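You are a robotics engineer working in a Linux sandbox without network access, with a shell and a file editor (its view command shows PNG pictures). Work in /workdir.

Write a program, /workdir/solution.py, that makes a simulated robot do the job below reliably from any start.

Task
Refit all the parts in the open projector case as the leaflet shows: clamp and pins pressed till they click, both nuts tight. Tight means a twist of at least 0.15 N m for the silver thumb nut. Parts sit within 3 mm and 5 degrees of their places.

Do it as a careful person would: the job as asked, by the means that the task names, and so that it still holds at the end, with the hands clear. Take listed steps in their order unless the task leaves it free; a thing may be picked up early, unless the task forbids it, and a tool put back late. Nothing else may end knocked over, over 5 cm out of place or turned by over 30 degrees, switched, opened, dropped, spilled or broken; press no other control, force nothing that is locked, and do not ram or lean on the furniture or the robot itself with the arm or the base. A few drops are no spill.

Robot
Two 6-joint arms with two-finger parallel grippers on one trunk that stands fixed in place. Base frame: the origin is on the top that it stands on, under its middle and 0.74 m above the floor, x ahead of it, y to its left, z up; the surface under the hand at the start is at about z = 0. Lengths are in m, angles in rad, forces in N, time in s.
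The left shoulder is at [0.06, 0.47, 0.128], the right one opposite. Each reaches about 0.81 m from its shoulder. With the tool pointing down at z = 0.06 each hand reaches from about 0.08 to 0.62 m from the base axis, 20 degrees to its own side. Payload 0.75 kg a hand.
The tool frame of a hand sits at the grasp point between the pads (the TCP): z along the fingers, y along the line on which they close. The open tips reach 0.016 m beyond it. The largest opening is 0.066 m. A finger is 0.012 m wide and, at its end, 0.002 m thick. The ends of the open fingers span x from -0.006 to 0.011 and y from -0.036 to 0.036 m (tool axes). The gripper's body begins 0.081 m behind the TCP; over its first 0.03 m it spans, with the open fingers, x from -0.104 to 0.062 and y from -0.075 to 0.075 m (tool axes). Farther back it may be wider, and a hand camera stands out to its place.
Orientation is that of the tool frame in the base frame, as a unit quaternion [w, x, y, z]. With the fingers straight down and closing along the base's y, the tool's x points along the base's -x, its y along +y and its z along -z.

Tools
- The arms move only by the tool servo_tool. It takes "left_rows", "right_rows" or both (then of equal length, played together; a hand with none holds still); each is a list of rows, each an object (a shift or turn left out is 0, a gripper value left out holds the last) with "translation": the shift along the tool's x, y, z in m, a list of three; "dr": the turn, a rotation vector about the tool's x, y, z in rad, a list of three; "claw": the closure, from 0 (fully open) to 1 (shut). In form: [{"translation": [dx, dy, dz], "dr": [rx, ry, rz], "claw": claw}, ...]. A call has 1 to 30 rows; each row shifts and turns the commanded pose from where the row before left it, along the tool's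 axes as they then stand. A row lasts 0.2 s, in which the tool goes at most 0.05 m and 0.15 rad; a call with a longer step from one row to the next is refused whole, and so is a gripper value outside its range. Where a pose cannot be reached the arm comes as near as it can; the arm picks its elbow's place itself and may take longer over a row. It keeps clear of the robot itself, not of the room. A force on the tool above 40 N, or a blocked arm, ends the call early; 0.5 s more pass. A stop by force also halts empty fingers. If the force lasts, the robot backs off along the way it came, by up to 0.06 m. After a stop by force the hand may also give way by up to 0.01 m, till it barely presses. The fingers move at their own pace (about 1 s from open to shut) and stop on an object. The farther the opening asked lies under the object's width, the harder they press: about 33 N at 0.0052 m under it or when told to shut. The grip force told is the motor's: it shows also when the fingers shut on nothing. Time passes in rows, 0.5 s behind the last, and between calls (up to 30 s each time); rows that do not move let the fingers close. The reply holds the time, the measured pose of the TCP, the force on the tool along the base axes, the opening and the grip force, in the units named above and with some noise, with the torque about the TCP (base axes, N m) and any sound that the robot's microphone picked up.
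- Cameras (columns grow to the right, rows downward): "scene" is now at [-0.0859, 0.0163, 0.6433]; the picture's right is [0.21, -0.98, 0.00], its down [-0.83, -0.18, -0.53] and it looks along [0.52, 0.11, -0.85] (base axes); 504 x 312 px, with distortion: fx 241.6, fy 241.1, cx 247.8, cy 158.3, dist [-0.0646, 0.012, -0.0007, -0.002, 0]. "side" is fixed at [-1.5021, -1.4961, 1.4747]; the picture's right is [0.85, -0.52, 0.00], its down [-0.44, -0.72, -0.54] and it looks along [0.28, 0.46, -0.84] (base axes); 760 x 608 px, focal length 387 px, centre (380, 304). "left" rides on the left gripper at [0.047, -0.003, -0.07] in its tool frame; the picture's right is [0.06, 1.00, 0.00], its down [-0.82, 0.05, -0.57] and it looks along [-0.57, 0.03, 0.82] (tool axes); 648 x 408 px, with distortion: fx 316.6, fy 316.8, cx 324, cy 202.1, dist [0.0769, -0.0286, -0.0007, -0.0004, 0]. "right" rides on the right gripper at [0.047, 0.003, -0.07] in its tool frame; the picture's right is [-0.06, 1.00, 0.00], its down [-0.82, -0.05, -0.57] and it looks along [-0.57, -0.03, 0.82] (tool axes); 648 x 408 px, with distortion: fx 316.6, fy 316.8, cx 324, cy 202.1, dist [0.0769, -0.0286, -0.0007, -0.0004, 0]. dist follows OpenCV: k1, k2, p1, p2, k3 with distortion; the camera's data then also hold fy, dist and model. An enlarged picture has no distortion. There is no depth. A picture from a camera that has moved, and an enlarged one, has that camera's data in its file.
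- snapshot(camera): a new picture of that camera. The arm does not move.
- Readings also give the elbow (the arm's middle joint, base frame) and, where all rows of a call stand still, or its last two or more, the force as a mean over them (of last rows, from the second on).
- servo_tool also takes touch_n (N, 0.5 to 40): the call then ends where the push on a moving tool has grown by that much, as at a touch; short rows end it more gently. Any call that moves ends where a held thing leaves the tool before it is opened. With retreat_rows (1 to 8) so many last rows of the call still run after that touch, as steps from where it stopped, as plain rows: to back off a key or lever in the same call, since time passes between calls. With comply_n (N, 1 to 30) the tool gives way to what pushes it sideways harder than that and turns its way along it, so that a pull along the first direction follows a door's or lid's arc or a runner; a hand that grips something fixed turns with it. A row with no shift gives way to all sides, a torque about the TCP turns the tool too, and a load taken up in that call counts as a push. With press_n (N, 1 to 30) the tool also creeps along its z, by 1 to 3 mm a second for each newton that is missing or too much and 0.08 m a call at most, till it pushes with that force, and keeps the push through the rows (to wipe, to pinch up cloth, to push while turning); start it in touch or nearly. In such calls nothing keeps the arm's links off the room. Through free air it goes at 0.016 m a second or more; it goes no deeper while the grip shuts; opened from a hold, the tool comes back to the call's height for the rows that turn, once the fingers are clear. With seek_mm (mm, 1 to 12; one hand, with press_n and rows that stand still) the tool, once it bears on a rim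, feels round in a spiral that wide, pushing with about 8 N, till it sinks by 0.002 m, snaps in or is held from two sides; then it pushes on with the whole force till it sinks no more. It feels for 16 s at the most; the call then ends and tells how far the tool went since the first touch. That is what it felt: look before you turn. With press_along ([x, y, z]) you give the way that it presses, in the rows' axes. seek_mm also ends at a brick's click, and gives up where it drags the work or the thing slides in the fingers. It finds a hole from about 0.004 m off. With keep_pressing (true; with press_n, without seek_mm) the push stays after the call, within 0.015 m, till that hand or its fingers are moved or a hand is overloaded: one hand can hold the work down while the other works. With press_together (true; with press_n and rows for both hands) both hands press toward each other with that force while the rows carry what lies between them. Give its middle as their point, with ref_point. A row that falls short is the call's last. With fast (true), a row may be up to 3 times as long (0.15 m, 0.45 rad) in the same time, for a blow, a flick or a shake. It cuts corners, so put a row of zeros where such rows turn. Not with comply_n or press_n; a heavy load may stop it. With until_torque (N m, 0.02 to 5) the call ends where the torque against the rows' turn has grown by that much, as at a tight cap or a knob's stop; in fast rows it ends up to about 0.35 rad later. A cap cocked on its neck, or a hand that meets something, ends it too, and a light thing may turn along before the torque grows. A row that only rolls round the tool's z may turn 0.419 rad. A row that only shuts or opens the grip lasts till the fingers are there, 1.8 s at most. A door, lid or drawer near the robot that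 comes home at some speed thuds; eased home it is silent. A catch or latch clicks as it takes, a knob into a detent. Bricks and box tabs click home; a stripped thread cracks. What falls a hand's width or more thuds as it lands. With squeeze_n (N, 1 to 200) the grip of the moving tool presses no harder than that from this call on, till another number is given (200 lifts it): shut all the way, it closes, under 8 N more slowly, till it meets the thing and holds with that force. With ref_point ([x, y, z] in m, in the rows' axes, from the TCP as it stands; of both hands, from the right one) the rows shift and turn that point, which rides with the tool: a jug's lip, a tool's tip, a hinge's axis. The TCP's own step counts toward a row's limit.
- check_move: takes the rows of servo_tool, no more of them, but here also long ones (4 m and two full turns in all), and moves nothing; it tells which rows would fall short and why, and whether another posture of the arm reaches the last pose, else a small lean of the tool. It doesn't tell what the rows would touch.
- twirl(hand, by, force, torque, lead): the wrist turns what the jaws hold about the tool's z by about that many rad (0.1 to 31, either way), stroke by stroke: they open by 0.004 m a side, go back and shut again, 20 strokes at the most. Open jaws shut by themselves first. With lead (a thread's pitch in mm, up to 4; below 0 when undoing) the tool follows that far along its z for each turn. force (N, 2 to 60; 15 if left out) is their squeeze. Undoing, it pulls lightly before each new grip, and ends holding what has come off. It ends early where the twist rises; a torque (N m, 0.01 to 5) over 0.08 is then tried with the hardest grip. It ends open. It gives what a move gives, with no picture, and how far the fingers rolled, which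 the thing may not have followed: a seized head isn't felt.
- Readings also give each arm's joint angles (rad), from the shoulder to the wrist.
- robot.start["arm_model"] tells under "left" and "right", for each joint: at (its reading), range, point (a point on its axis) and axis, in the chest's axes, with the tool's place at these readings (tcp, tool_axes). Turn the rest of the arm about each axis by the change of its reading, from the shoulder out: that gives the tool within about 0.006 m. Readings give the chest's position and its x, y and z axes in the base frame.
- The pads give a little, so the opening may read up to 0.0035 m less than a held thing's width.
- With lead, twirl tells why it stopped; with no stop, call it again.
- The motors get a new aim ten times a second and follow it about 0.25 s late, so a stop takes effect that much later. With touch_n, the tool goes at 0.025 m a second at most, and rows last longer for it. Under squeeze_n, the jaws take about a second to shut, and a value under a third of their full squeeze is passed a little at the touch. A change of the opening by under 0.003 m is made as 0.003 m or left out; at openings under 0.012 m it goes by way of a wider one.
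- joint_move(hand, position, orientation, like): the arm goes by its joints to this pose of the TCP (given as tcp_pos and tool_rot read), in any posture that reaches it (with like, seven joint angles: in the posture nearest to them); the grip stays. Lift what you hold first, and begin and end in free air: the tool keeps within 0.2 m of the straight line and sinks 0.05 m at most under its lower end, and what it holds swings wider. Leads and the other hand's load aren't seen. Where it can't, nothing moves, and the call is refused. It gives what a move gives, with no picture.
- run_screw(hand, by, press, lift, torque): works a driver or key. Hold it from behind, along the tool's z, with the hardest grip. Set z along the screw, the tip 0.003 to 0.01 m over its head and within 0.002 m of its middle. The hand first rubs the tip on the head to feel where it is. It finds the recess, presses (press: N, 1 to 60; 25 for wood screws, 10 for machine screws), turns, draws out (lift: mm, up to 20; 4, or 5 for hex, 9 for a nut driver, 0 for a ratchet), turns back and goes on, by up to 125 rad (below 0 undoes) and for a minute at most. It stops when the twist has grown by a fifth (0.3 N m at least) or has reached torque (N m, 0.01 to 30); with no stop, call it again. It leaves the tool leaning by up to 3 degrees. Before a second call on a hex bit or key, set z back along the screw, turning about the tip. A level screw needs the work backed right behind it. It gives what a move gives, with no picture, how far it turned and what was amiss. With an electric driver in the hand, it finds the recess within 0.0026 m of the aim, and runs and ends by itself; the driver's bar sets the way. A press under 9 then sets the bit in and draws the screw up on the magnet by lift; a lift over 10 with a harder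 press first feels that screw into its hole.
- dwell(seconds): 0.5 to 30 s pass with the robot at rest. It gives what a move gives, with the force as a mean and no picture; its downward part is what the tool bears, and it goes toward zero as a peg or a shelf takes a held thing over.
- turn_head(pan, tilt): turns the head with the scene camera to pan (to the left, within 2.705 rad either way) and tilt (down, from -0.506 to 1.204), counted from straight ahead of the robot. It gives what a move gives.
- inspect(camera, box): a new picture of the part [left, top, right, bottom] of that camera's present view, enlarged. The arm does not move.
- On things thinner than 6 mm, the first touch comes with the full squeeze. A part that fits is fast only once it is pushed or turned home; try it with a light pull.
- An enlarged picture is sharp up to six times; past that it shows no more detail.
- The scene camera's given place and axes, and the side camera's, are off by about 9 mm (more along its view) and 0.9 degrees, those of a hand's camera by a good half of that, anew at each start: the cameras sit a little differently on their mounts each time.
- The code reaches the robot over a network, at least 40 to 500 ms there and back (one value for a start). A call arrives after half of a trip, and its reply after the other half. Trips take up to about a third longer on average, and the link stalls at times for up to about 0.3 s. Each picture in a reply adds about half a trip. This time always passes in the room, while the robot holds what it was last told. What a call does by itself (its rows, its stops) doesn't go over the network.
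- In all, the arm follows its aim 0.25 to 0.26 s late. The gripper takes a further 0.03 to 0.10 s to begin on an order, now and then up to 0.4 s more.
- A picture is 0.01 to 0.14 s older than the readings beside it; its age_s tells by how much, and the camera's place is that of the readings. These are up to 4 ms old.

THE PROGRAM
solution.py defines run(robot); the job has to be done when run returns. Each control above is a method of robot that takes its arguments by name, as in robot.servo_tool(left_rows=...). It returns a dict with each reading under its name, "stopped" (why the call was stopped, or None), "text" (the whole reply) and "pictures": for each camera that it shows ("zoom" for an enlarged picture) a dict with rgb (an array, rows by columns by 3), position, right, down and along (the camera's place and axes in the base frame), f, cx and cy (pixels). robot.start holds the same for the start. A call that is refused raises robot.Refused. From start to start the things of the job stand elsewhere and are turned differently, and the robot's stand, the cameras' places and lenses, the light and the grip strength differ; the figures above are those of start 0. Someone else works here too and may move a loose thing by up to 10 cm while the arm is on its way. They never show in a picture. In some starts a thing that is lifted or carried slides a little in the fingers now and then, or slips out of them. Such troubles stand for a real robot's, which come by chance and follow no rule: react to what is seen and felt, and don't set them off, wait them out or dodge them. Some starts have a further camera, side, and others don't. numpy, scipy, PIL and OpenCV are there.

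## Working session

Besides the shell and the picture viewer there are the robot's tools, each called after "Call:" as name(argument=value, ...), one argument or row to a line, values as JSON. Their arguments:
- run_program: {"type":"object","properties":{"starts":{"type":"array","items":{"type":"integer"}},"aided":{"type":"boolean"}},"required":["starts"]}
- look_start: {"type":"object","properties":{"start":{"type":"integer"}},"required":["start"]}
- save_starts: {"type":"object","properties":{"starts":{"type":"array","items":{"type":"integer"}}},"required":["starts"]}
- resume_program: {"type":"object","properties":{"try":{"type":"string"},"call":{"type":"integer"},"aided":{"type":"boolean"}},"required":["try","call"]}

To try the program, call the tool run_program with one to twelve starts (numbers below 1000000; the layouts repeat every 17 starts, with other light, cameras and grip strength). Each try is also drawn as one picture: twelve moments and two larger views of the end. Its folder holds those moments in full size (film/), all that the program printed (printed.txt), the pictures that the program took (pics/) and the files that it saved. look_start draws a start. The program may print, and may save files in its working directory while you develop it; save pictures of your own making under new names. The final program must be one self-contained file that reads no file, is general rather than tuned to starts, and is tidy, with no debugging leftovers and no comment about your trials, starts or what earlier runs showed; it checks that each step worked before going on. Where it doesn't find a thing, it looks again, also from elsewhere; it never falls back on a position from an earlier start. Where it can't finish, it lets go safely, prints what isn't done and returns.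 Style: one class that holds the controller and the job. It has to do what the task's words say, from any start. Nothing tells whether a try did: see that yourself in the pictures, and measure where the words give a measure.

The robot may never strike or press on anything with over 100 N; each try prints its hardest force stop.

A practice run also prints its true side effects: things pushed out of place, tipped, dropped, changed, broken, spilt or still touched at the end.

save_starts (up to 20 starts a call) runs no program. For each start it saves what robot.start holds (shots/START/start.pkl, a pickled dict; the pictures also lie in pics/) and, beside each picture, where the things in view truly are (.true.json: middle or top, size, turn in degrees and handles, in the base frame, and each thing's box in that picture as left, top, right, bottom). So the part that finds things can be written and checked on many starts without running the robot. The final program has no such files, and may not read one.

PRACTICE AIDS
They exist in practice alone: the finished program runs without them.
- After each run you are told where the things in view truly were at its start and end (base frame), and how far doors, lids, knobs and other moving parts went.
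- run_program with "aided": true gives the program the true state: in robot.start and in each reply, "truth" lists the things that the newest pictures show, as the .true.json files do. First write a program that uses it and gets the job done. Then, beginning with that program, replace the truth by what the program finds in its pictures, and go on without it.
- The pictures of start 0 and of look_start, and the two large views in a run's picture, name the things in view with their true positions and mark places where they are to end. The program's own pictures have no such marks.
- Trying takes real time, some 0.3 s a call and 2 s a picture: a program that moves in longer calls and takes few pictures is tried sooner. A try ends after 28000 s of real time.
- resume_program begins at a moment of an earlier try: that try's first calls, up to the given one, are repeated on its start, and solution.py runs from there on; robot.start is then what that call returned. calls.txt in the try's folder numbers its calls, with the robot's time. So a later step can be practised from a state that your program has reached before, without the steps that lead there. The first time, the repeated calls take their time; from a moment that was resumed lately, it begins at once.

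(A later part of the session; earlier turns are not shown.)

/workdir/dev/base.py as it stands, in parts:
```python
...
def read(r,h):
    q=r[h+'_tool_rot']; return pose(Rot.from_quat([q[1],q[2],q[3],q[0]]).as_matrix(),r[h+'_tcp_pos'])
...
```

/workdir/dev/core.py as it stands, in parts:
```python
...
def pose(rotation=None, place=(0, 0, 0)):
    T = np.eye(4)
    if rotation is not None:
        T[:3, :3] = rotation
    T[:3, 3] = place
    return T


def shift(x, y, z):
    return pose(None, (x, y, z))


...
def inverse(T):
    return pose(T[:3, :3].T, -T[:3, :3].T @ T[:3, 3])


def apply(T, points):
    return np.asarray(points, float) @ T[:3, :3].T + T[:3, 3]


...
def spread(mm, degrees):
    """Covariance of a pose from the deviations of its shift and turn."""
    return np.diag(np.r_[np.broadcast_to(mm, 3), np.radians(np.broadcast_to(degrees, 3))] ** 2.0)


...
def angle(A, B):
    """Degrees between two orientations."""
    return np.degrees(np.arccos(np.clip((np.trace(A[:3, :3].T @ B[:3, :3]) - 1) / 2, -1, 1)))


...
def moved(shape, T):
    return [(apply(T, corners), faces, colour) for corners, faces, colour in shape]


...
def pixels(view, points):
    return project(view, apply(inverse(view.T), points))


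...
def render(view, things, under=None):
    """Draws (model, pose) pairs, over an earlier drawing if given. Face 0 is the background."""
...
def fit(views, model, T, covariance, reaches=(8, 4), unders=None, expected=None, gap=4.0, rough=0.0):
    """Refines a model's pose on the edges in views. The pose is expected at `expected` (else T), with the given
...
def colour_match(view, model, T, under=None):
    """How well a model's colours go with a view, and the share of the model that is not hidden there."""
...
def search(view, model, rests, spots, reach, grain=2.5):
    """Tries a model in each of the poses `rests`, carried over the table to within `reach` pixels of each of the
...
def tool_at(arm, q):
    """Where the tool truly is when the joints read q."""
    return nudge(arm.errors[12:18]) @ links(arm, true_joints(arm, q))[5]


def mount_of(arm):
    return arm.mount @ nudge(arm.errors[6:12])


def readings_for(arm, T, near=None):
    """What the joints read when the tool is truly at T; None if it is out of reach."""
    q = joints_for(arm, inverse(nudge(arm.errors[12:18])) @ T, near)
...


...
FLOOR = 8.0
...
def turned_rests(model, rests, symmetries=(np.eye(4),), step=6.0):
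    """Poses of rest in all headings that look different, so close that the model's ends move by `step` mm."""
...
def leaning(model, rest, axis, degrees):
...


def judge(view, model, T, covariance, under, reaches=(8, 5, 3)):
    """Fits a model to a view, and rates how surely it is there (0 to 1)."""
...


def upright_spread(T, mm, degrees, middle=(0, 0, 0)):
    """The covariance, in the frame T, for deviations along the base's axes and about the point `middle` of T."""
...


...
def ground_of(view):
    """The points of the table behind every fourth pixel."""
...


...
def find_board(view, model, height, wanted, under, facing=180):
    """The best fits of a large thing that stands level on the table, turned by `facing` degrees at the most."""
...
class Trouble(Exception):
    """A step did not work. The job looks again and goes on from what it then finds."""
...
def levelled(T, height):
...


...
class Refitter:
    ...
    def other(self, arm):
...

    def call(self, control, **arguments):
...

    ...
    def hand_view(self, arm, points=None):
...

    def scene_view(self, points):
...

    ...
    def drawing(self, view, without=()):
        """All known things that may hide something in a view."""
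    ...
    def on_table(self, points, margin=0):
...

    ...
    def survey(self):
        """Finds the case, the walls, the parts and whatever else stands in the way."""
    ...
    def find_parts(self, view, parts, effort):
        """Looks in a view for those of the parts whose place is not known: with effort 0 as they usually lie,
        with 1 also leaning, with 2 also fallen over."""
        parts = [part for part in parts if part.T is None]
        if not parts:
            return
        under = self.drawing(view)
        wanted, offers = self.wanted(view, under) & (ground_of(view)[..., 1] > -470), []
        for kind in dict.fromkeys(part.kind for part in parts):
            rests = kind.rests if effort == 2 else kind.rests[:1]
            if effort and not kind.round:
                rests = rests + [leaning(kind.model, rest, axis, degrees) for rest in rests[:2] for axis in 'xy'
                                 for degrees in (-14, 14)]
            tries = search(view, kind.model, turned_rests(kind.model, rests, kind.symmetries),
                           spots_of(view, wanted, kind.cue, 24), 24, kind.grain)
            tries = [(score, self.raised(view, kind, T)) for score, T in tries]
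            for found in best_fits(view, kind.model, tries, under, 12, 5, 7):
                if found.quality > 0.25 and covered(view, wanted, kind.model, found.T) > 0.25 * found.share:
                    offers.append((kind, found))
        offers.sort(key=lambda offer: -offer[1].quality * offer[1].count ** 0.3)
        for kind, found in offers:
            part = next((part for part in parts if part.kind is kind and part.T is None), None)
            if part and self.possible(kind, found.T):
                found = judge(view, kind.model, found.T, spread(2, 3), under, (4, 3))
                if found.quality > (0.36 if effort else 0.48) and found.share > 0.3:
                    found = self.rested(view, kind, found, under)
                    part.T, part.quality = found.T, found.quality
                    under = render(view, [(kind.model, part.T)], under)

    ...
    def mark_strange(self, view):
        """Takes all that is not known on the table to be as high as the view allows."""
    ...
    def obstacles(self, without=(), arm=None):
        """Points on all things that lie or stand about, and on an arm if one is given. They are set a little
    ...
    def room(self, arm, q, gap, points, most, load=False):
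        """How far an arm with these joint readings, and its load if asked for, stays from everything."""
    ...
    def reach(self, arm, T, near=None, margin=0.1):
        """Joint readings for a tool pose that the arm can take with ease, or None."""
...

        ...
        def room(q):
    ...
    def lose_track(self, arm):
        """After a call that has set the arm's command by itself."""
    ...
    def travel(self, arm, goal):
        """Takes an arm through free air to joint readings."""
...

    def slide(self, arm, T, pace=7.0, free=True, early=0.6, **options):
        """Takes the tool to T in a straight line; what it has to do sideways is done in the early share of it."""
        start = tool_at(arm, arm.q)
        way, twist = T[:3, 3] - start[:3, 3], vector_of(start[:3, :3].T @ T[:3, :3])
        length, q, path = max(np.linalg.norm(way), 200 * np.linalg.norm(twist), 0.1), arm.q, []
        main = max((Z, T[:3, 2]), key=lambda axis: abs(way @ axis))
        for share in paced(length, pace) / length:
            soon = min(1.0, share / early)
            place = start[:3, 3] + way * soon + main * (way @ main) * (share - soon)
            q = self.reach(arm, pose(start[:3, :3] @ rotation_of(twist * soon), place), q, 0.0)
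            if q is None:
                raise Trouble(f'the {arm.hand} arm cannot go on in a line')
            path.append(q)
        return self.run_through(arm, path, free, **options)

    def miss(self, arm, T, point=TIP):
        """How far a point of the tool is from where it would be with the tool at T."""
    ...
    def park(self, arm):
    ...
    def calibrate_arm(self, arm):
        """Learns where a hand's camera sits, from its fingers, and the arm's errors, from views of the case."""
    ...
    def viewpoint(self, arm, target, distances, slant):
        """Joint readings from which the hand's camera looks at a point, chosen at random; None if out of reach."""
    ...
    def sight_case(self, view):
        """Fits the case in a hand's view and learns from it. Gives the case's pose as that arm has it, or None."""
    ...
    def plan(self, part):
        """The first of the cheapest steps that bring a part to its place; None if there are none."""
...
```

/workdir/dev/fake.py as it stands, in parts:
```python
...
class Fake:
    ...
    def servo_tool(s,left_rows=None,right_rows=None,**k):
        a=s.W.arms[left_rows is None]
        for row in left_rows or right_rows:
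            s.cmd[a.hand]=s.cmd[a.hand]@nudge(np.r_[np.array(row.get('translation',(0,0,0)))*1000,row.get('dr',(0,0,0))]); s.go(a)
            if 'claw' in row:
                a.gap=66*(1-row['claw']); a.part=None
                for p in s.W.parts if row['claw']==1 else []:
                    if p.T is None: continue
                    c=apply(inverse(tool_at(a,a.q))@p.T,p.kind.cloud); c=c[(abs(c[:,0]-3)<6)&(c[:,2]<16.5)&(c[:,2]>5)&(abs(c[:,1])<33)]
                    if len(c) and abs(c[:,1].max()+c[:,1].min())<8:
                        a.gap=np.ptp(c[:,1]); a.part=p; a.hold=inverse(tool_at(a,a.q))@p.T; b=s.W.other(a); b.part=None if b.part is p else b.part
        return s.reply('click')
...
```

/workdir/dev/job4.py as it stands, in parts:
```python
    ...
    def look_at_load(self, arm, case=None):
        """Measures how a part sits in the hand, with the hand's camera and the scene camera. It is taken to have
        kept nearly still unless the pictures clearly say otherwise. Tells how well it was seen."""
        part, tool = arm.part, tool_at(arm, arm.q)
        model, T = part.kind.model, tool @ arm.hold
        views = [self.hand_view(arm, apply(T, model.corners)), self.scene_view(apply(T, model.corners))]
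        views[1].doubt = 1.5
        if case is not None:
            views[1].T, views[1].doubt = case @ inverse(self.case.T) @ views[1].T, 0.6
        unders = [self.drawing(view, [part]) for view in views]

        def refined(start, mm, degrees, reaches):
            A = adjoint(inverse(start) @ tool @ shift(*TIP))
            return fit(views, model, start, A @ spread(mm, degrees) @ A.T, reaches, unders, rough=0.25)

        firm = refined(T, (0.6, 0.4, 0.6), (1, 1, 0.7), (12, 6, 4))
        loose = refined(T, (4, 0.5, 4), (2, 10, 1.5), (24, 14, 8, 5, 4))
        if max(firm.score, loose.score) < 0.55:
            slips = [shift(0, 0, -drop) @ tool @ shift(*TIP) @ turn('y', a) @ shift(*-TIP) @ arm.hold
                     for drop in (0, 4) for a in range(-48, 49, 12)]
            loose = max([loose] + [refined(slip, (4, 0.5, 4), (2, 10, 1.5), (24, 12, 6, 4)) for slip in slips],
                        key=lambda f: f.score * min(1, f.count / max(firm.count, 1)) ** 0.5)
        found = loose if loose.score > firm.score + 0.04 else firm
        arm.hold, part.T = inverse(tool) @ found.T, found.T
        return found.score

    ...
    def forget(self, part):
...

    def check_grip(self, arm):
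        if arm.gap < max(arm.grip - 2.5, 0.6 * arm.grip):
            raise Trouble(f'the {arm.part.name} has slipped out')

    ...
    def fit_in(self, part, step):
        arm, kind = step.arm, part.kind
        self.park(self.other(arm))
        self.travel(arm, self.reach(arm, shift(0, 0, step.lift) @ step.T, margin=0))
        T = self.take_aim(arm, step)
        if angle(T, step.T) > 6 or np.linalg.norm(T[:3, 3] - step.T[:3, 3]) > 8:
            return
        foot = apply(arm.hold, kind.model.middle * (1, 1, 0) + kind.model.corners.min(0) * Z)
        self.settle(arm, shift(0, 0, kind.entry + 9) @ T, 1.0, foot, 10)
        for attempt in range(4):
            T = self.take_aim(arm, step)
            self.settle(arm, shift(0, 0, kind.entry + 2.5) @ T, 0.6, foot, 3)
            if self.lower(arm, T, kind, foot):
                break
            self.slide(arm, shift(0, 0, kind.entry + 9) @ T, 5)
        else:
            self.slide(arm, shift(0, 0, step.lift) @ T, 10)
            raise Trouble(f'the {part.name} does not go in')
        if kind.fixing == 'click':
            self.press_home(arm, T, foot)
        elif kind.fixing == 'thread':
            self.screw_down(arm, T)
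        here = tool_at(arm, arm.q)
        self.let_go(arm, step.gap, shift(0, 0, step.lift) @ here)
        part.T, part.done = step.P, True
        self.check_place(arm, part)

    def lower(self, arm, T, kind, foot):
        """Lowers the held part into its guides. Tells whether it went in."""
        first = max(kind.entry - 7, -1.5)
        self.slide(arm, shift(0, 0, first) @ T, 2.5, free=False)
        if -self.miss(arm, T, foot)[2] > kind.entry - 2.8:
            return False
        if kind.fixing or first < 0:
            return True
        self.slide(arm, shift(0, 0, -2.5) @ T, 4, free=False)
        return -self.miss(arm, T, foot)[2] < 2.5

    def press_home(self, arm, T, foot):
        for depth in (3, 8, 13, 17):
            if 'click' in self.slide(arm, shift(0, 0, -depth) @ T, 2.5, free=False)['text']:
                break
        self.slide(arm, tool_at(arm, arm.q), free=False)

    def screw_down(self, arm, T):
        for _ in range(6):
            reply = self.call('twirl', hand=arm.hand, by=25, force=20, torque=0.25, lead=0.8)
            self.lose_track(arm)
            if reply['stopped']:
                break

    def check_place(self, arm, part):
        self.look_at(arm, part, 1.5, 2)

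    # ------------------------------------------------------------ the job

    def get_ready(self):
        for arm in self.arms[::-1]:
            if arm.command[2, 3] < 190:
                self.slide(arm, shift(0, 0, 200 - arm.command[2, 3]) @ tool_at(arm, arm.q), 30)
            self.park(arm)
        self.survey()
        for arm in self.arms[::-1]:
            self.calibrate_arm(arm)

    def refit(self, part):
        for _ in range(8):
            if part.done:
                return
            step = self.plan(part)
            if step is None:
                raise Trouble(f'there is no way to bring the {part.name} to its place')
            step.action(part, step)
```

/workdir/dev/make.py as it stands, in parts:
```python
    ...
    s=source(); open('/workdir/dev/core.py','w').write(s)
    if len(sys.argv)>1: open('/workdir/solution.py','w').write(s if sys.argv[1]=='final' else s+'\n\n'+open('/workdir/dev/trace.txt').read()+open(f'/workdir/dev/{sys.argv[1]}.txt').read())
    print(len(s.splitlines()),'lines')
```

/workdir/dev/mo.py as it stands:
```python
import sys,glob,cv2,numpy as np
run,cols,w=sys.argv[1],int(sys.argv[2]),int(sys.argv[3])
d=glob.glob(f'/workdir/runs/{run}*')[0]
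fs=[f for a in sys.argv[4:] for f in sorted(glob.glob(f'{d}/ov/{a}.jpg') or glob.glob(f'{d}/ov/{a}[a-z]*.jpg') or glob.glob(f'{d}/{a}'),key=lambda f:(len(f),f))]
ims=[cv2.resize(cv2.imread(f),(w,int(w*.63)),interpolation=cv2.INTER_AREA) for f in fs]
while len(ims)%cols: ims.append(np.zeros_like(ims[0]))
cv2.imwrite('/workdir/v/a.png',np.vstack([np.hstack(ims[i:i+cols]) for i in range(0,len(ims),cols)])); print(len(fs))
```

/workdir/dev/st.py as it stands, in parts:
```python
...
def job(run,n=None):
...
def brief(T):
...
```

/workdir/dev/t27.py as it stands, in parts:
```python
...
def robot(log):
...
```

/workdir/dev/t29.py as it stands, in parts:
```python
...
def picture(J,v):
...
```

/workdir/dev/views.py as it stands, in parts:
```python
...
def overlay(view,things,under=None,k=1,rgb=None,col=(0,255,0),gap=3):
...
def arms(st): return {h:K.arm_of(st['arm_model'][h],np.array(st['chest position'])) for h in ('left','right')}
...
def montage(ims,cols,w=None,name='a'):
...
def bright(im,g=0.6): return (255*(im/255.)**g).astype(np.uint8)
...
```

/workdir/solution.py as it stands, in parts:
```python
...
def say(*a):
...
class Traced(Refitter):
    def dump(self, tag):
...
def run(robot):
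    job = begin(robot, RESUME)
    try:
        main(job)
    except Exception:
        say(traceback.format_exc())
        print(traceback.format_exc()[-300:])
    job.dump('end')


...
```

View /workdir/v/a.png

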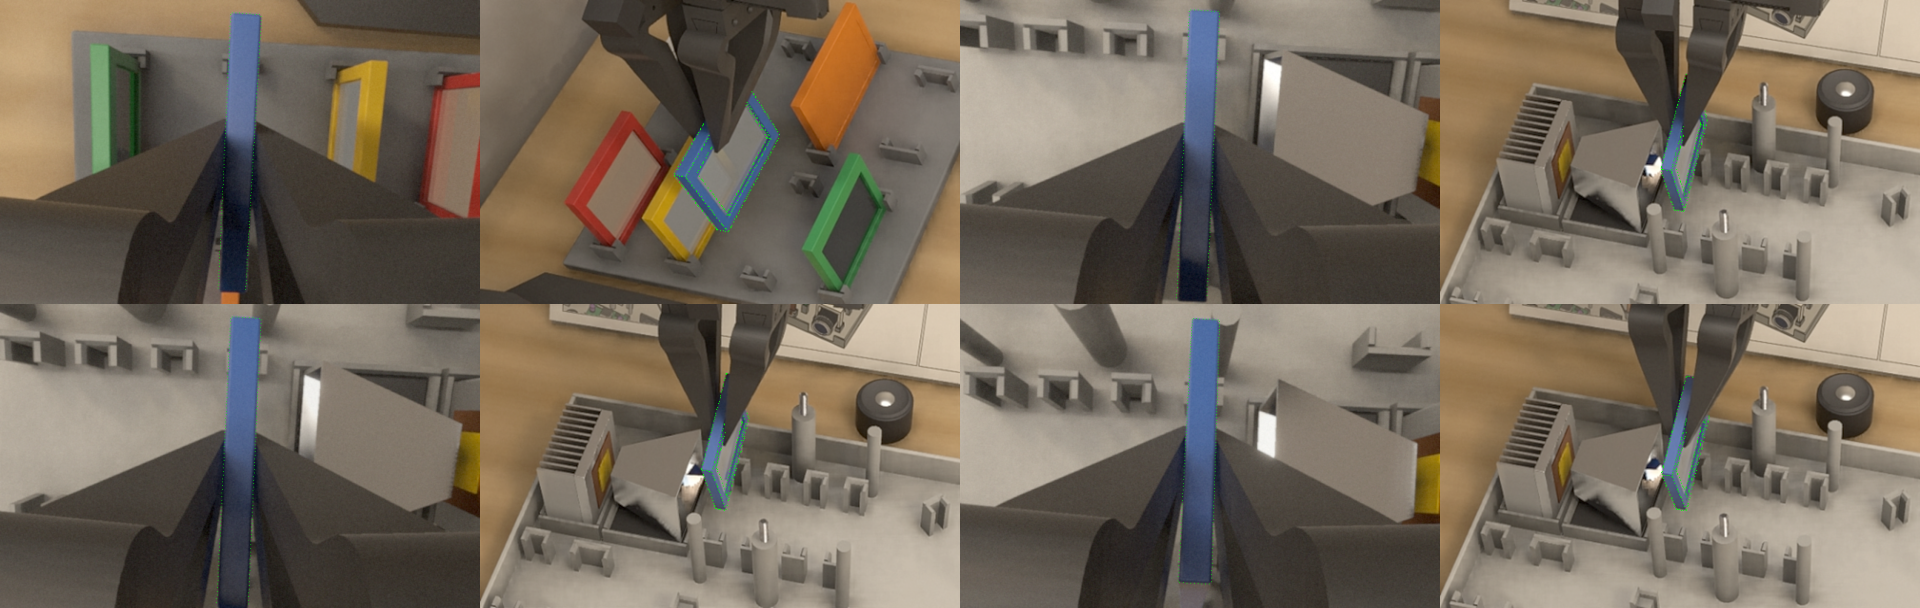

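```bash
cd /workdir/dev; export OMP_NUM_THREADS=1; python - <<'EOF'
s=open('job4.py').read()
s=s.replace("loose.score > firm.score + 0.04","loose.score > firm.score + 0.015")
a=s.index("        part.T, part.done = step.P, True")
s=s[:a]+'''        part.T, part.done = step.P, True
        self.check_place(arm, part)

    def lower(self, arm, T, kind, foot):
        """Lowers the held part into its guides, a little at a time. Tells whether it went in."""
        end = kind.entry - 6 if kind.fixing else -2.5
        for height in np.linspace(kind.entry + 1.5, end, int((kind.entry - end) / 7) + 2)[1:]:
            self.slide(arm, shift(0, 0, height) @ T, 2.5, free=False)
            above = -self.miss(arm, T, foot)[2]
            if above > max(height + 4.2, 2.5):
                return False
        return True

    def press_home(self, arm, T, foot):
        for depth in (2, 7, 12, 16):
            if 'click' in self.slide(arm, shift(0, 0, -depth) @ T, 2.5, free=False)['text']:
                break
        self.slide(arm, tool_at(arm, arm.q), free=False)

    def screw_down(self, arm, T):
        for _ in range(6):
            reply = self.call('twirl', hand=arm.hand, by=25, force=20, torque=0.25, lead=0.8)
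            self.lose_track(arm)
            if reply['stopped']:
                break

    def check_place(self, arm, part):
        """Makes sure, with the hand's camera and the scene camera, that a part sits in its place."""
        case = self.sight_case(self.hand_view(arm))
        case, model = self.case.T if case is None else case, part.kind.model
        corners = apply(part.T, model.corners)
        views = [self.hand_view(arm, corners), self.scene_view(corners)]
        views[0].T, views[0].doubt, views[1].doubt = self.case.T @ inverse(case) @ views[0].T, 0.5, 0.6
        unders = [self.drawing(view, [part]) for view in views]

        def refined(start, mm, degrees, reaches):
            return fit(views, model, start, upright_spread(start, mm, degrees, model.middle), reaches, unders, rough=0.25)

        firm = refined(part.T, (0.5, 0.5, 0.3), 1, (8, 5, 4))
        loose = max((refined(shift(0, 0, up) @ part.T, 3, 6, (24, 14, 8, 5, 4)) for up in (0, 5, part.kind.entry)),
                    key=lambda f: f.score)
        found = loose if loose.score > firm.score + 0.04 else firm
        off = np.linalg.norm(apply(found.T, model.middle) - apply(part.T, model.middle))
        tilt = np.degrees(np.arccos(min(1, found.T[:3, 2] @ part.T[:3, 2]))) if part.kind.round else angle(found.T, part.T)
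        if found.score < 0.35:
            self.forget(part)
        elif off > 2.5 or tilt > 4.5:
            part.T, part.done = found.T, False
        return found.score, off, tilt

    # ------------------------------------------------------------ looking again

    def track_case(self, view):
        """Follows the case, and the parts in it, if it has been moved."""
        fitted = [part for part in self.parts if part.done]
        found = judge(view, self.case.model, self.case.T, spread((3, 3, 0.1), (0.02, 0.02, 1)),
                      self.drawing(view, [self.case]), (10, 5, 3))
        if found.score < 0.45:
            under = self.drawing(view, [self.case, *fitted])
            near = np.linalg.norm(ground_of(view) - self.case.T[:3, 3], axis=-1) < 300
            found = max([found] + find_board(view, self.case.model, FLOOR, near, under), key=lambda f: f.score)
        move = levelled(found.T, FLOOR) @ inverse(self.case.T)
        corners = apply(self.case.T, self.case.model.corners)
        if found.score > 0.4 and np.abs(apply(move, corners) - corners).max() > 1.0:
            for thing in (self.case, *fitted):
                thing.T = move @ thing.T

    def look_round(self, wanted):
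        """Checks all that the scene camera sees, and searches ever harder till the wanted parts are found."""
        for arm in self.arms:
            self.park(arm)
        view = self.whole_view()
        self.track_case(view)
        for part in self.parts:
            if part.T is not None and not part.done:
                found = judge(view, part.kind.model, part.T, spread(2, 3), self.drawing(view, [part]), (6, 4, 3))
                if found.share > 0.6 and found.quality < 0.25:
                    self.forget(part)
        views = [view]

        def missing():
            for part, twin in itertools.combinations(self.parts, 2):
                if part.kind is twin.kind and part.T is None and not twin.done:
                    part.T, twin.T = twin.T, None
            return any(part.T is None for part in wanted)

        for effort in (0, 1, 2):
            if effort < 2 or missing():
                self.find_parts(view, self.parts, effort)
        for arm in self.arms:
            for q in self.lookouts(arm, view) if missing() else ():
                self.travel(arm, q)
                views.append(self.hand_view(arm))
                for effort in (0, 1, 2):
                    self.find_parts(views[-1], self.parts, effort)
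                if not missing():
                    break
            self.park(arm)
        if missing():
            self.find_parts(view, wanted, 3)
        self.mark_strange(view)

    def lookouts(self, arm, overview):
        """Joint readings from which a hand's camera sees its side of the table, first what the scene camera misses."""
        grid = np.array(list(itertools.product(range(40, 760, 30), range(-440, 720, 30), [5])), float)
        grid = grid[self.on_table(grid, 20) & (grid[:, 1] * np.sign(arm.shoulder[1]) > -60)]
        drawn, uv = self.drawing(overview), pixels(overview, grid)
        u, v = np.clip(uv, 0, overview.size - 1).astype(int).T
        worth = 1 + 8.0 * ((drawn.face[v, u] > 0) | (np.abs(uv - np.c_[u, v]).max(1) > 1))
        points, options = self.obstacles(arm=self.other(arm)), []
        for _ in range(3000):
            q = self.viewpoint(arm, grid[self.random.integers(len(grid))], (240, 340), 40)
            if q is not None and len(options) < 80 and self.room(arm, q, arm.gap, points, 50) >= 50:
                p = apply(inverse(tool_at(arm, q) @ mount_of(arm)), grid)
                options.append((q, (np.abs(p[:, 0]) < 0.8 * p[:, 2]) & (np.abs(p[:, 1] + 0.3 * p[:, 2]) < 0.26 * p[:, 2])
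                                & (np.linalg.norm(p, axis=1) < 430)))
        for _ in range(min(10, len(options))):
            q, seen = max(options, key=lambda option: worth[option[1]].sum())
            worth[seen] *= 0.15
            yield q

    # ------------------------------------------------------------ the job

    def get_ready(self):
        for arm in self.arms[::-1]:
            if arm.command[2, 3] < 190:
                self.slide(arm, shift(0, 0, 200 - arm.command[2, 3]) @ tool_at(arm, arm.q), 30)
            self.park(arm)
        self.survey()
        for arm in self.arms[::-1]:
            self.calibrate_arm(arm)
        if any(part.T is None for part in self.parts):
            self.look_round(self.parts)

    def regroup(self):
        """After a trouble: notes a lost part, and takes the hands out of tight places."""
        for arm in self.arms:
            if arm.part and not self.holds(arm):
                part, arm.part = arm.part, None
                if self.other(arm).part is not part:
                    self.forget(part)
            T, points = tool_at(arm, arm.q), self.obstacles(arm=self.other(arm))
            if self.room(arm, arm.q, arm.gap, points, 10, load=True) < 10:
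                ways = [shift(0, 0, 45) @ T] + ([] if arm.part else [T @ shift(0, 0, -45)])
                ways = [(self.room(arm, q, arm.gap, points, 30, load=True), k) for k, way in enumerate(ways)
                        for q in [self.reach(arm, way, arm.q, 0)] if q is not None]
                if ways:
                    self.slide(arm, T @ shift(0, 0, -45) if max(ways)[1] else shift(0, 0, 45) @ T, 8, early=1)

    def advance(self, part):
        """Takes the next step with a part."""
        if part.T is None:
            self.look_round([part])
        if part.T is None:
            raise Trouble(f'the {part.name} is not to be found')
        self.track_case(self.scene_view(apply(self.case.T, self.case.model.corners)))
        step = self.plan(part)
        if step is None:
            raise Trouble(f'there is no way to bring the {part.name} to its place')
        step.action(part, step)

    def refit(self, part):
        troubles = []
        while not part.done and len(troubles) < 30:
            try:
                if troubles and troubles[-1]:
                    self.regroup()
                troubles.append(None)
                self.advance(part)
            except (Trouble, self.robot.Refused) as trouble:
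                troubles[-1] = trouble
                self.complain(trouble)
                if sum(map(bool, troubles)) > 4:
                    raise

    def complain(self, trouble):
        print(f'Trying again: {trouble}.')
'''
s=s.replace('''    def check_grip(self, arm):
        if arm.gap < max(arm.grip - 2.5, 0.6 * arm.grip):
''','''    def holds(self, arm):
        return arm.gap > max(arm.grip - 2.5, 0.6 * arm.grip)

    def check_grip(self, arm):
        if not self.holds(arm):
''')
open('job4.py','w').write(s)
s=open('job1.py').read()
s=s.replace("with 1 also leaning, with 2 also fallen over.","with 1 also leaning, with 2 also fallen over, with 3 in any posture.")
s=s.replace("""            tries = search(view, kind.model, turned_rests(""","""            if effort == 3:
                rests = [leaning(kind.model, pose(R), 'x', 0) for R in Rotation.random(80, self.random).as_matrix()]
            tries = search(view, kind.model, turned_rests(""")
open('job1.py','w').write(s)
s=open('trace.txt').read()
s=s.replace("    def slide(self","""    def check_place(self, arm, part):
        r = super().check_place(arm, part)
        say('PLACED', part.name, part.done, np.round(r, 2).tolist(), self.true_miss(part))
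        for k, view in enumerate(self.seen[-2:]):
            if part.T is not None:
                picture(view, [(part.kind.model, part.T, self.drawing(view, [part]))], f'{P.n}place{k}')

    def true_miss(self, part):
        return ''

    def complain(self, trouble):
        say('TROUBLE', trouble)

    def track_case(self, view):
        before = self.case.T
        super().track_case(view)
        if before is not self.case.T:
            say('CASE MOVED', brief(inverse(before) @ self.case.T))

    def look_round(self, wanted):
        say('LOOK ROUND, missing', [p.name for p in self.parts if p.T is None])
        super().look_round(wanted)
        say('LOOKED ROUND, missing', [p.name for p in self.parts if p.T is None])

    def whole_view(self):
        view = super().whole_view()
        pickle.dump((cv2.imencode('.png', view.rgb)[1], view.f, view.centre, view.T, view.cast), open(f'ov/{P.n}.pkl', 'wb'))
        return view

    def slide(self""")
s=s.replace("print(traceback.format_exc()[-300:])","print(traceback.format_exc()[-90:])")
open('trace.txt','w').write(s)
EOF
cat > e1.txt <<'EOF'
RESUME = None


def main(job):
    if not RESUME:
        job.get_ready()
    for arm in job.arms:
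        say('ARM', arm.hand, np.degrees(arm.errors[:6]), arm.errors[6:9], np.degrees(arm.errors[9:12]), arm.errors[12:15], np.degrees(arm.errors[15:]))
    for part in job.parts:
        job.refit(part)
    for arm in job.arms:
        job.park(arm)
EOF
python make.py e1; python -m pyflakes core.py 2>/dev/null | head; sed -i 's/if len(c) and abs(c\[:,1\].max()+c\[:,1\].min())<8:/if len(c) and abs(c[:,1].max()+c[:,1].min())<8 and not a.part:/; s/c=c\[(abs(c\[:,0\]-3)<6)&(c\[:,2\]<16.5)&(c\[:,2\]>5)/c=c[(abs(c[:,0]-3)<8)\&(c[:,2]<16.5)\&(c[:,2]>0)/' fake.py; (timeout 560 python fake.py; grep  'PLA\|TROUB\|LOOK\|CASE\|Error\|File' ../runs/fake/trace.txt | cut -c1-120 | tail -22)
```

```text
2148 lines
gers did not get the {part.name}')
<run_path>.Trouble: the fingers did not get the funnel

88 41 PLAN funnel ('pick_up', 'left', 'cost 1.3', 'tilt 0', 'gap', 59.0) 1s
108 59 TROUBLE the fingers did not get the funnel
109 59 PLAN funnel ('pick_up', 'left', 'cost 1.6', 'tilt 0', 'gap', 59.0) 0s
127 75 TROUBLE the fingers did not get the funnel
128 75 PLAN funnel ('pick_up', 'left', 'cost 1.6', 'tilt 0', 'gap', 59.0) 0s
146 91 TROUBLE the fingers did not get the funnel
147 91 PLAN funnel ('pick_up', 'left', 'cost 1.6', 'tilt 0', 'gap', 59.0) 0s
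162 104 TROUBLE the fingers did not get the funnel
163 104 PLAN funnel ('pick_up', 'left', 'cost 1.6', 'tilt 0', 'gap', 59.0) 0s
181 120 TROUBLE the fingers did not get the funnel
  File "/workdir/solution.py", line 2324, in run
  File "/workdir/solution.py", line 2340, in main
  File "/workdir/solution.py", line 2140, in refit
  File "/workdir/solution.py", line 2131, in advance
  File "/workdir/solution.py", line 1886, in pick_up
  File "/workdir/solution.py", line 1871, in close_in
```

Call:
run_program(
  starts=[0],
  aided=true,
)

```text
start 0: the program ran to its end; ended at 851 s after 673 calls; force stops 0; side effects: none; picture: runs/014_start0/film.png
truly, at the start (base frame, m): open projector case middle [0.368, 0.125, 0.038], turned -91.0 degrees; blue fresnel lens middle [0.212, 0.395, 0.034], turned -89.0 degrees; red heat glass middle [0.21, 0.483, 0.034], turned -89.0 degrees; green picture panel middle [0.212, 0.351, 0.034], turned -89.0 degrees; yellow fresnel lens middle [0.211, 0.439, 0.034], turned -89.0 degrees; orange folding mirror middle [0.298, 0.397, 0.034], turned -89.0 degrees; white air filter middle [0.296, 0.485, 0.033], turned -89.0 degrees; cooling fan middle [0.166, 0.225, 0.025], turned 71.0 degrees; brown power board middle [0.43, 0.423, 0.01], turned 64.0 degrees; finned lamp block middle [0.427, 0.512, 0.025], turned 147.0 degrees; light funnel middle [0.386, 0.367, 0.024], turned 173.0 degrees; lens barrel middle [0.341, -0.268, 0.027], turned -19.0 degrees; optics cover middle [0.431, -0.122, 0.01], turned -98.0 degrees; green main board middle [0.148, -0.073, 0.009], turned 121.0 degrees; round speaker middle [0.528, 0.094, 0.012], turned -126.0 degrees; round speaker middle [0.545, -0.273, 0.012], turned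 105.0 degrees
truly, at the end (base frame, m): open projector case middle [0.368, 0.125, 0.038], turned -91.0 degrees; blue fresnel lens middle [0.424, 0.169, 0.034], turned -90.0 degrees; red heat glass middle [0.423, 0.145, 0.034], turned -91.0 degrees; green picture panel middle [0.423, 0.121, 0.034], turned 90.0 degrees; yellow fresnel lens middle [0.422, 0.097, 0.034], turned -91.0 degrees; orange folding mirror middle [0.422, 0.024, 0.034], turned -46.0 degrees; white air filter middle [0.351, 0.27, 0.034], turned -91.0 degrees; cooling fan middle [0.351, 0.237, 0.033], turned 89.0 degrees; brown power board middle [0.274, 0.131, 0.034], turned 180.0 degrees; finned lamp block middle [0.424, 0.257, 0.033], turned -90.0 degrees; light funnel middle [0.424, 0.211, 0.032], turned -91.0 degrees; lens barrel middle [0.295, 0.026, 0.035], turned -91.0 degrees; optics cover middle [0.431, -0.122, 0.01], turned -98.0 degrees; green main board middle [0.148, -0.073, 0.009], turned 121.0 degrees; round speaker middle [0.528, 0.094, 0.012], turned -126.0 degrees; round speaker middle [0.545, -0.273, 0.012], turned 105.0 degrees
art.name} is not where it was')
<run_path>.Trouble: the first speaker is not where it was
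```

```bash
cd /workdir/runs; cat > ../dev/sum.sh <<'EOF'
#!/bin/bash
# short account of a run: one line a part
for d in /workdir/runs/$1*; do echo "== $(basename $d)"; python - $d/trace.txt <<'PY'
import sys,re
line=''; odd=False
for l in open(sys.argv[1]):
    w=l.split()
    if len(w)<3: continue
    if w[2]=='PLAN':
        m=re.search(r"\('(\w+)', '(\w)",l); line+=' %s:%s'%(w[0],dict(pick_up='p',put_down='d',hand_over='h',fit_in='f',push_in='u').get(m[1],m[1])+m[2].upper() if m else 'NONE')
    elif w[2]=='PLACED':
        m=re.search(r'PLACED (.*) (True|False) \[(.*)\]',l); sc,off,tilt=map(float,m[3].split(',')); ok=m[2]=='True'
        if odd or not ok or off>1.2 or tilt>2.5 or sc<.45 or len(sys.argv)>2: print(line,'->',m[1],'' if ok else 'NOT IN',m[3])
        line=''; odd=False
    elif w[2] in('TROUBLE','LOOK','LOOKED','CASE','REFUSED','NOTE') or 'Error' in l or 'Trouble:' in l: line+=' ['+' '.join(w[:1]+w[2:])[:110]+']'; odd=True
print(line,'| end',l.split()[:2])
PY
done
EOF
chmod +x ../dev/sum.sh; ../dev/sum.sh 014
```

```text
== 014_start0
 386:pR 405:hL 427:fL -> clamp  0.68, 1.87, 2.13
 586:pR [589 TROUBLE the first speaker is not where it was] [589 LOOK ROUND, missing ['first speaker']] [607 LOOKED ROUND, missing []] 608:pR [610 TROUBLE the first speaker is not where it was] [610 LOOK ROUND, missing ['first speaker']] [628 LOOKED ROUND, missing []] 629:pR [631 TROUBLE the first speaker is not where it was] [631 LOOK ROUND, missing ['first speaker']] [649 LOOKED ROUND, missing []] 650:pR [652 TROUBLE the first speaker is not where it was] [652 LOOK ROUND, missing ['first speaker']] [670 LOOKED ROUND, missing []] 671:pR [673 TROUBLE the first speaker is not where it was] [<run_path>.Trouble: first speaker is not where it was] | end ['673', '850']
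```

```bash
cd /workdir/runs; d=014_start0; awk '$1>=432 && $1<=456' $d/trace.txt | cut -c1-170 | grep -v 'case\|STATE'; python ../dev/mo.py 014 4 480 589 610 415 417 423 425 4[45]?place*
```

```text
432 590 load 0.58 [-0.   0.5 -0. ] [1.2 0.2 0.3]
433 593   . servo l 6 [292.5  24.7  98.5] F [-0.2 -1.4  2.1] gap 14.9 g 33.2
433 593   miss [ 0.4 -0.5 -0.5] deg 0.3
436 593 load 0.55 [ 0.1  0.2 -0.1] [-0.  -0.  -0.3]
437 595   . servo l 3 [293.1  25.1  92.3] F [ 0.3 -1.3  2.1] gap 14.9 g 33.3
437 595   miss [-0.2 -0.6 -1. ] deg 0.2
438 596   . servo l 1 [293.3  24.9  86.9] F [ 2.1 -3.7  2.4] gap 14.9 g 33.8
438 596   miss [-0.4 -0.3  4.4] deg 0.2
439 597   . servo l 3 [293.9  25.2  91.4] F [-0.1 -0.6 -3.6] gap 14.9 g 33.2
439 597   miss [-1.  -0.7 -0. ] deg 0.4
440 598   . servo l 1 [293.1  24.   93.7] F [ 4.2 -5.9 -1.1] gap 14.9 g 33.4
440 598   miss [-0.2  0.7 -2.4] deg 0.6
441 599   . servo l 2 [292.7  25.6  90.4] F [-0.4  0.9  1.4] gap 14.9 g 32.9
441 599   miss [ 0.2 -1.1  0.9] deg 0.3
442 600   . servo l 4 [293.3  23.8  84.2] F [-0.1 -1.2  2.3] gap 14.9 g 33.1
442 600   miss [-0.4  0.8 -1.4] deg 0.1
443 602   . servo l 5 [293.2  23.8  77. ] F [ 1.3 -0.7  8.8] gap 14.9 g 33.2
443 602   miss [-0.3  0.8 -2.2] deg 0.1
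444 603   . servo l 4 [293.4  23.6  76.8] F [-2.5  3.3 10.6] gap 14.9 g 33.1
444 603   miss [-0.5  1.  -7. ] deg 0.1
445 605   . servo l 6 [292.5  24.1  75.6] F [-2.4  4.4 18.9] gap 14.9 g 33.1 {'heard': 'snap'}
445 605   miss [  0.4   0.5 -10.8] deg 0.1
446 607   . servo l 7 [292.5  24.1  75.6] F [-4.7  8.1 21.5] gap 14.9 g 32.3
446 607   miss [  0.3   0.5 -14.8] deg 0.3
447 608   . servo l 1 [292.4  24.   75.6] F [-3.9  4.6  3.6] gap 14.9 g 33.2
447 608   miss [0.1 0.1 0. ] deg 0.1
448 609   . servo l 1 [291.2  24.1  75.1] F [-3.   4.7  3. ] gap 21.6 g 0.1
449 612   . servo l 9 [292.4  23.  137.1] F [ 0.3 -2.2 -3.9] gap 21.8 g 0.0
449 612   miss [0.2 0.9 0.4] deg 0.3
452 612 PLACED clamp True [0.68, 1.87, 2.13]
453 612 PLAN fan ('pick_up', 'left', 'cost 1.5', 'tilt 0', 'gap', 30.0) 2s
454 616   . servo l 1 [293.1  22.8 138.9] F [ 0.5 -1.7 -3.1] gap 29.8 g 0.1
455 621   . servo l 21 [186.2 212.3 114.4] F [ 2.7 -5.3  0.2] gap 29.8 g 0.0
456 621 look fan True [ 0.2 -1.3  0.4] [ 1.4  0.3 -0.4]
5
```

View /workdir/v/a.png

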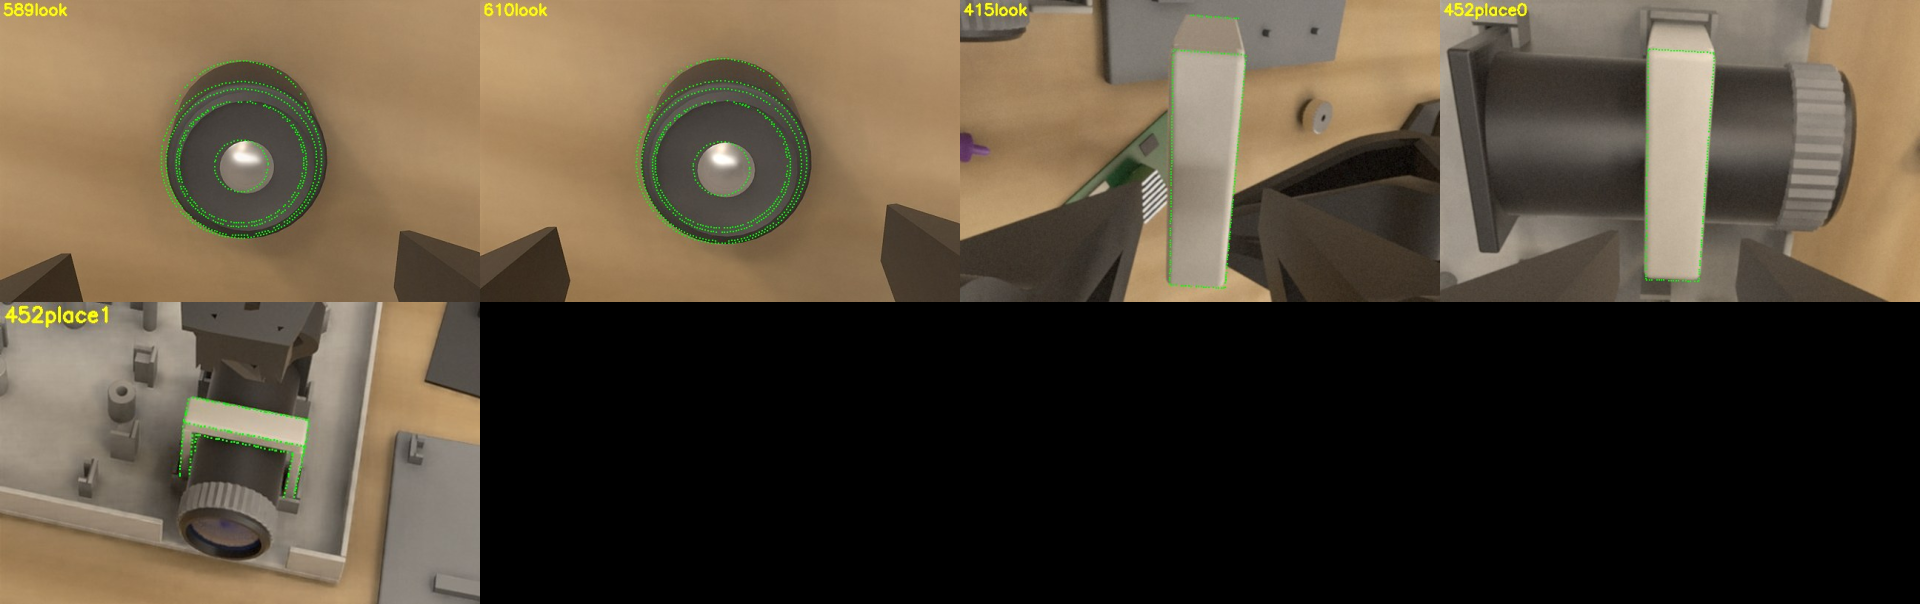

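```bash
cd /workdir/dev; export OMP_NUM_THREADS=1; python - <<'EOF'
from st import *
from views import overlay,montage,bright
np.set_printoptions(precision=2,suppress=True)
J=job('014',586); a=J.arms[1]; p=J.parts[12]; v=view('014',589,a); a.q=readings_for(a,v.T@inverse(mount_of(a))); u=J.drawing(v,[p])
f=judge(v,p.kind.model,p.T,upright_spread(p.T,3,5,p.kind.model.middle),u,(24,14,8,5,4)); print(f.score,f.count,f.share,f.quality,colour_match(v,p.kind.model,f.T,u))
d=render(v,[(p.kind.model,f.T)]); L=np.exp(v.light)-20
for nz in (0,1): m=(d.face>0)&(abs(d.normals[d.face][...,2]-nz)<.2); print(np.percentile(L[m],[10,50,90],axis=0).round().tolist())
print(v.cast, np.median(L[d.face==0],0))
ims=[overlay(v,[(p.kind.model,f.T)],rgb=bright(v.rgb,.6))[40:360,150:520]]
# clamp seat
J=job('014',452); p=J.parts[8]; a=J.arms[0]; vs=[view('014',451,a),view('014',452)]; vs[0].doubt=.5; vs[1].doubt=.3
a.q=readings_for(a,vs[0].T@inverse(mount_of(a))); J=job('014',453); p=J.parts[8]; vs[0].arm=J.arms[0]
f=fit(vs,p.kind.model,p.T,spread(3,4),(12,8,5,4),[J.drawing(x,[p]) for x in vs],rough=.25); print(brief(inverse(p.T)@f.T),f.score)
ims.append(cv2.resize(overlay(vs[1],[(p.kind.model,f.T)],J.drawing(vs[1],[p]),rgb=bright(vs[1].rgb,.8))[90:330,130:400],(370,320)))
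montage(ims,2,700)
EOF
grep "look .* True" ../runs/014_start0/trace.txt | wc -l; grep PLACED ../runs/014_start0/trace.txt | cut -d' ' -f4- | tr '\n' ';'
```

```text
0.36570590819354765 600 0.9999999986056806 0.35306113037024633 (0.9654236435890198, np.float64(0.9999999986056806))
[[58.0, 47.0, 36.0], [64.0, 51.0, 38.0], [80.0, 64.0, 47.0]]
[[48.0, 44.0, 40.0], [60.0, 55.0, 51.0], [126.0, 114.0, 101.0]]
[0.97 1.   1.03] [171.37 129.91  82.31]
[ 0.08 -2.57 -0.74] [-1.98 -0.06  0.04] 0.632681138328992
28
funnel True [0.79, 0.21, 0.82];lamp block True [0.81, 0.31, 0.68];blue lens True [0.58, 0.37, 0.14];red glass True [0.61, 0.25, 0.21];green panel True [0.58, 0.32, 1.15];yellow lens True [0.64, 0.18, 0.59];lens barrel True [0.69, 0.29, 0.41];mirror True [0.71, 0.27, 0.53];clamp True [0.68, 1.87, 2.13];fan True [0.67, 0.18, 0.38];filter True [0.74, 0.36, 0.69];power board True [0.62, 0.25, 0.49];
```

View /workdir/v/a.png

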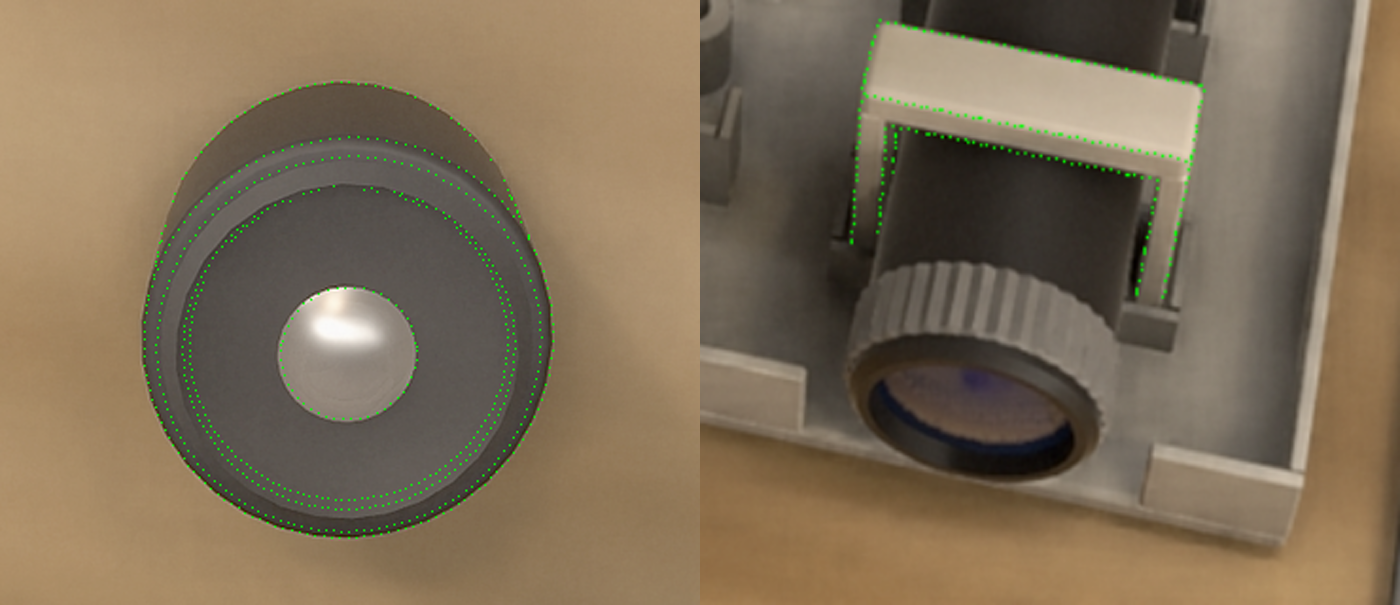

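```bash
cd /workdir/runs; ls 014_start0/ov | awk -F'[a-z.]' '$1>=386 && $1<=432' | grep jpg | tr '\n' ' '; python ../dev/mo.py 014 2 760 39?look* 404load0 40[6-9]load1 41[01]load1
```

```text
390look.jpg 396look.jpg 404load0.jpg 404load1.jpg 408load0.jpg 408load1.jpg 412look.jpg 415look.jpg 426load0.jpg 426load1.jpg 430case.jpg 432load0.jpg 432load1.jpg 4
```

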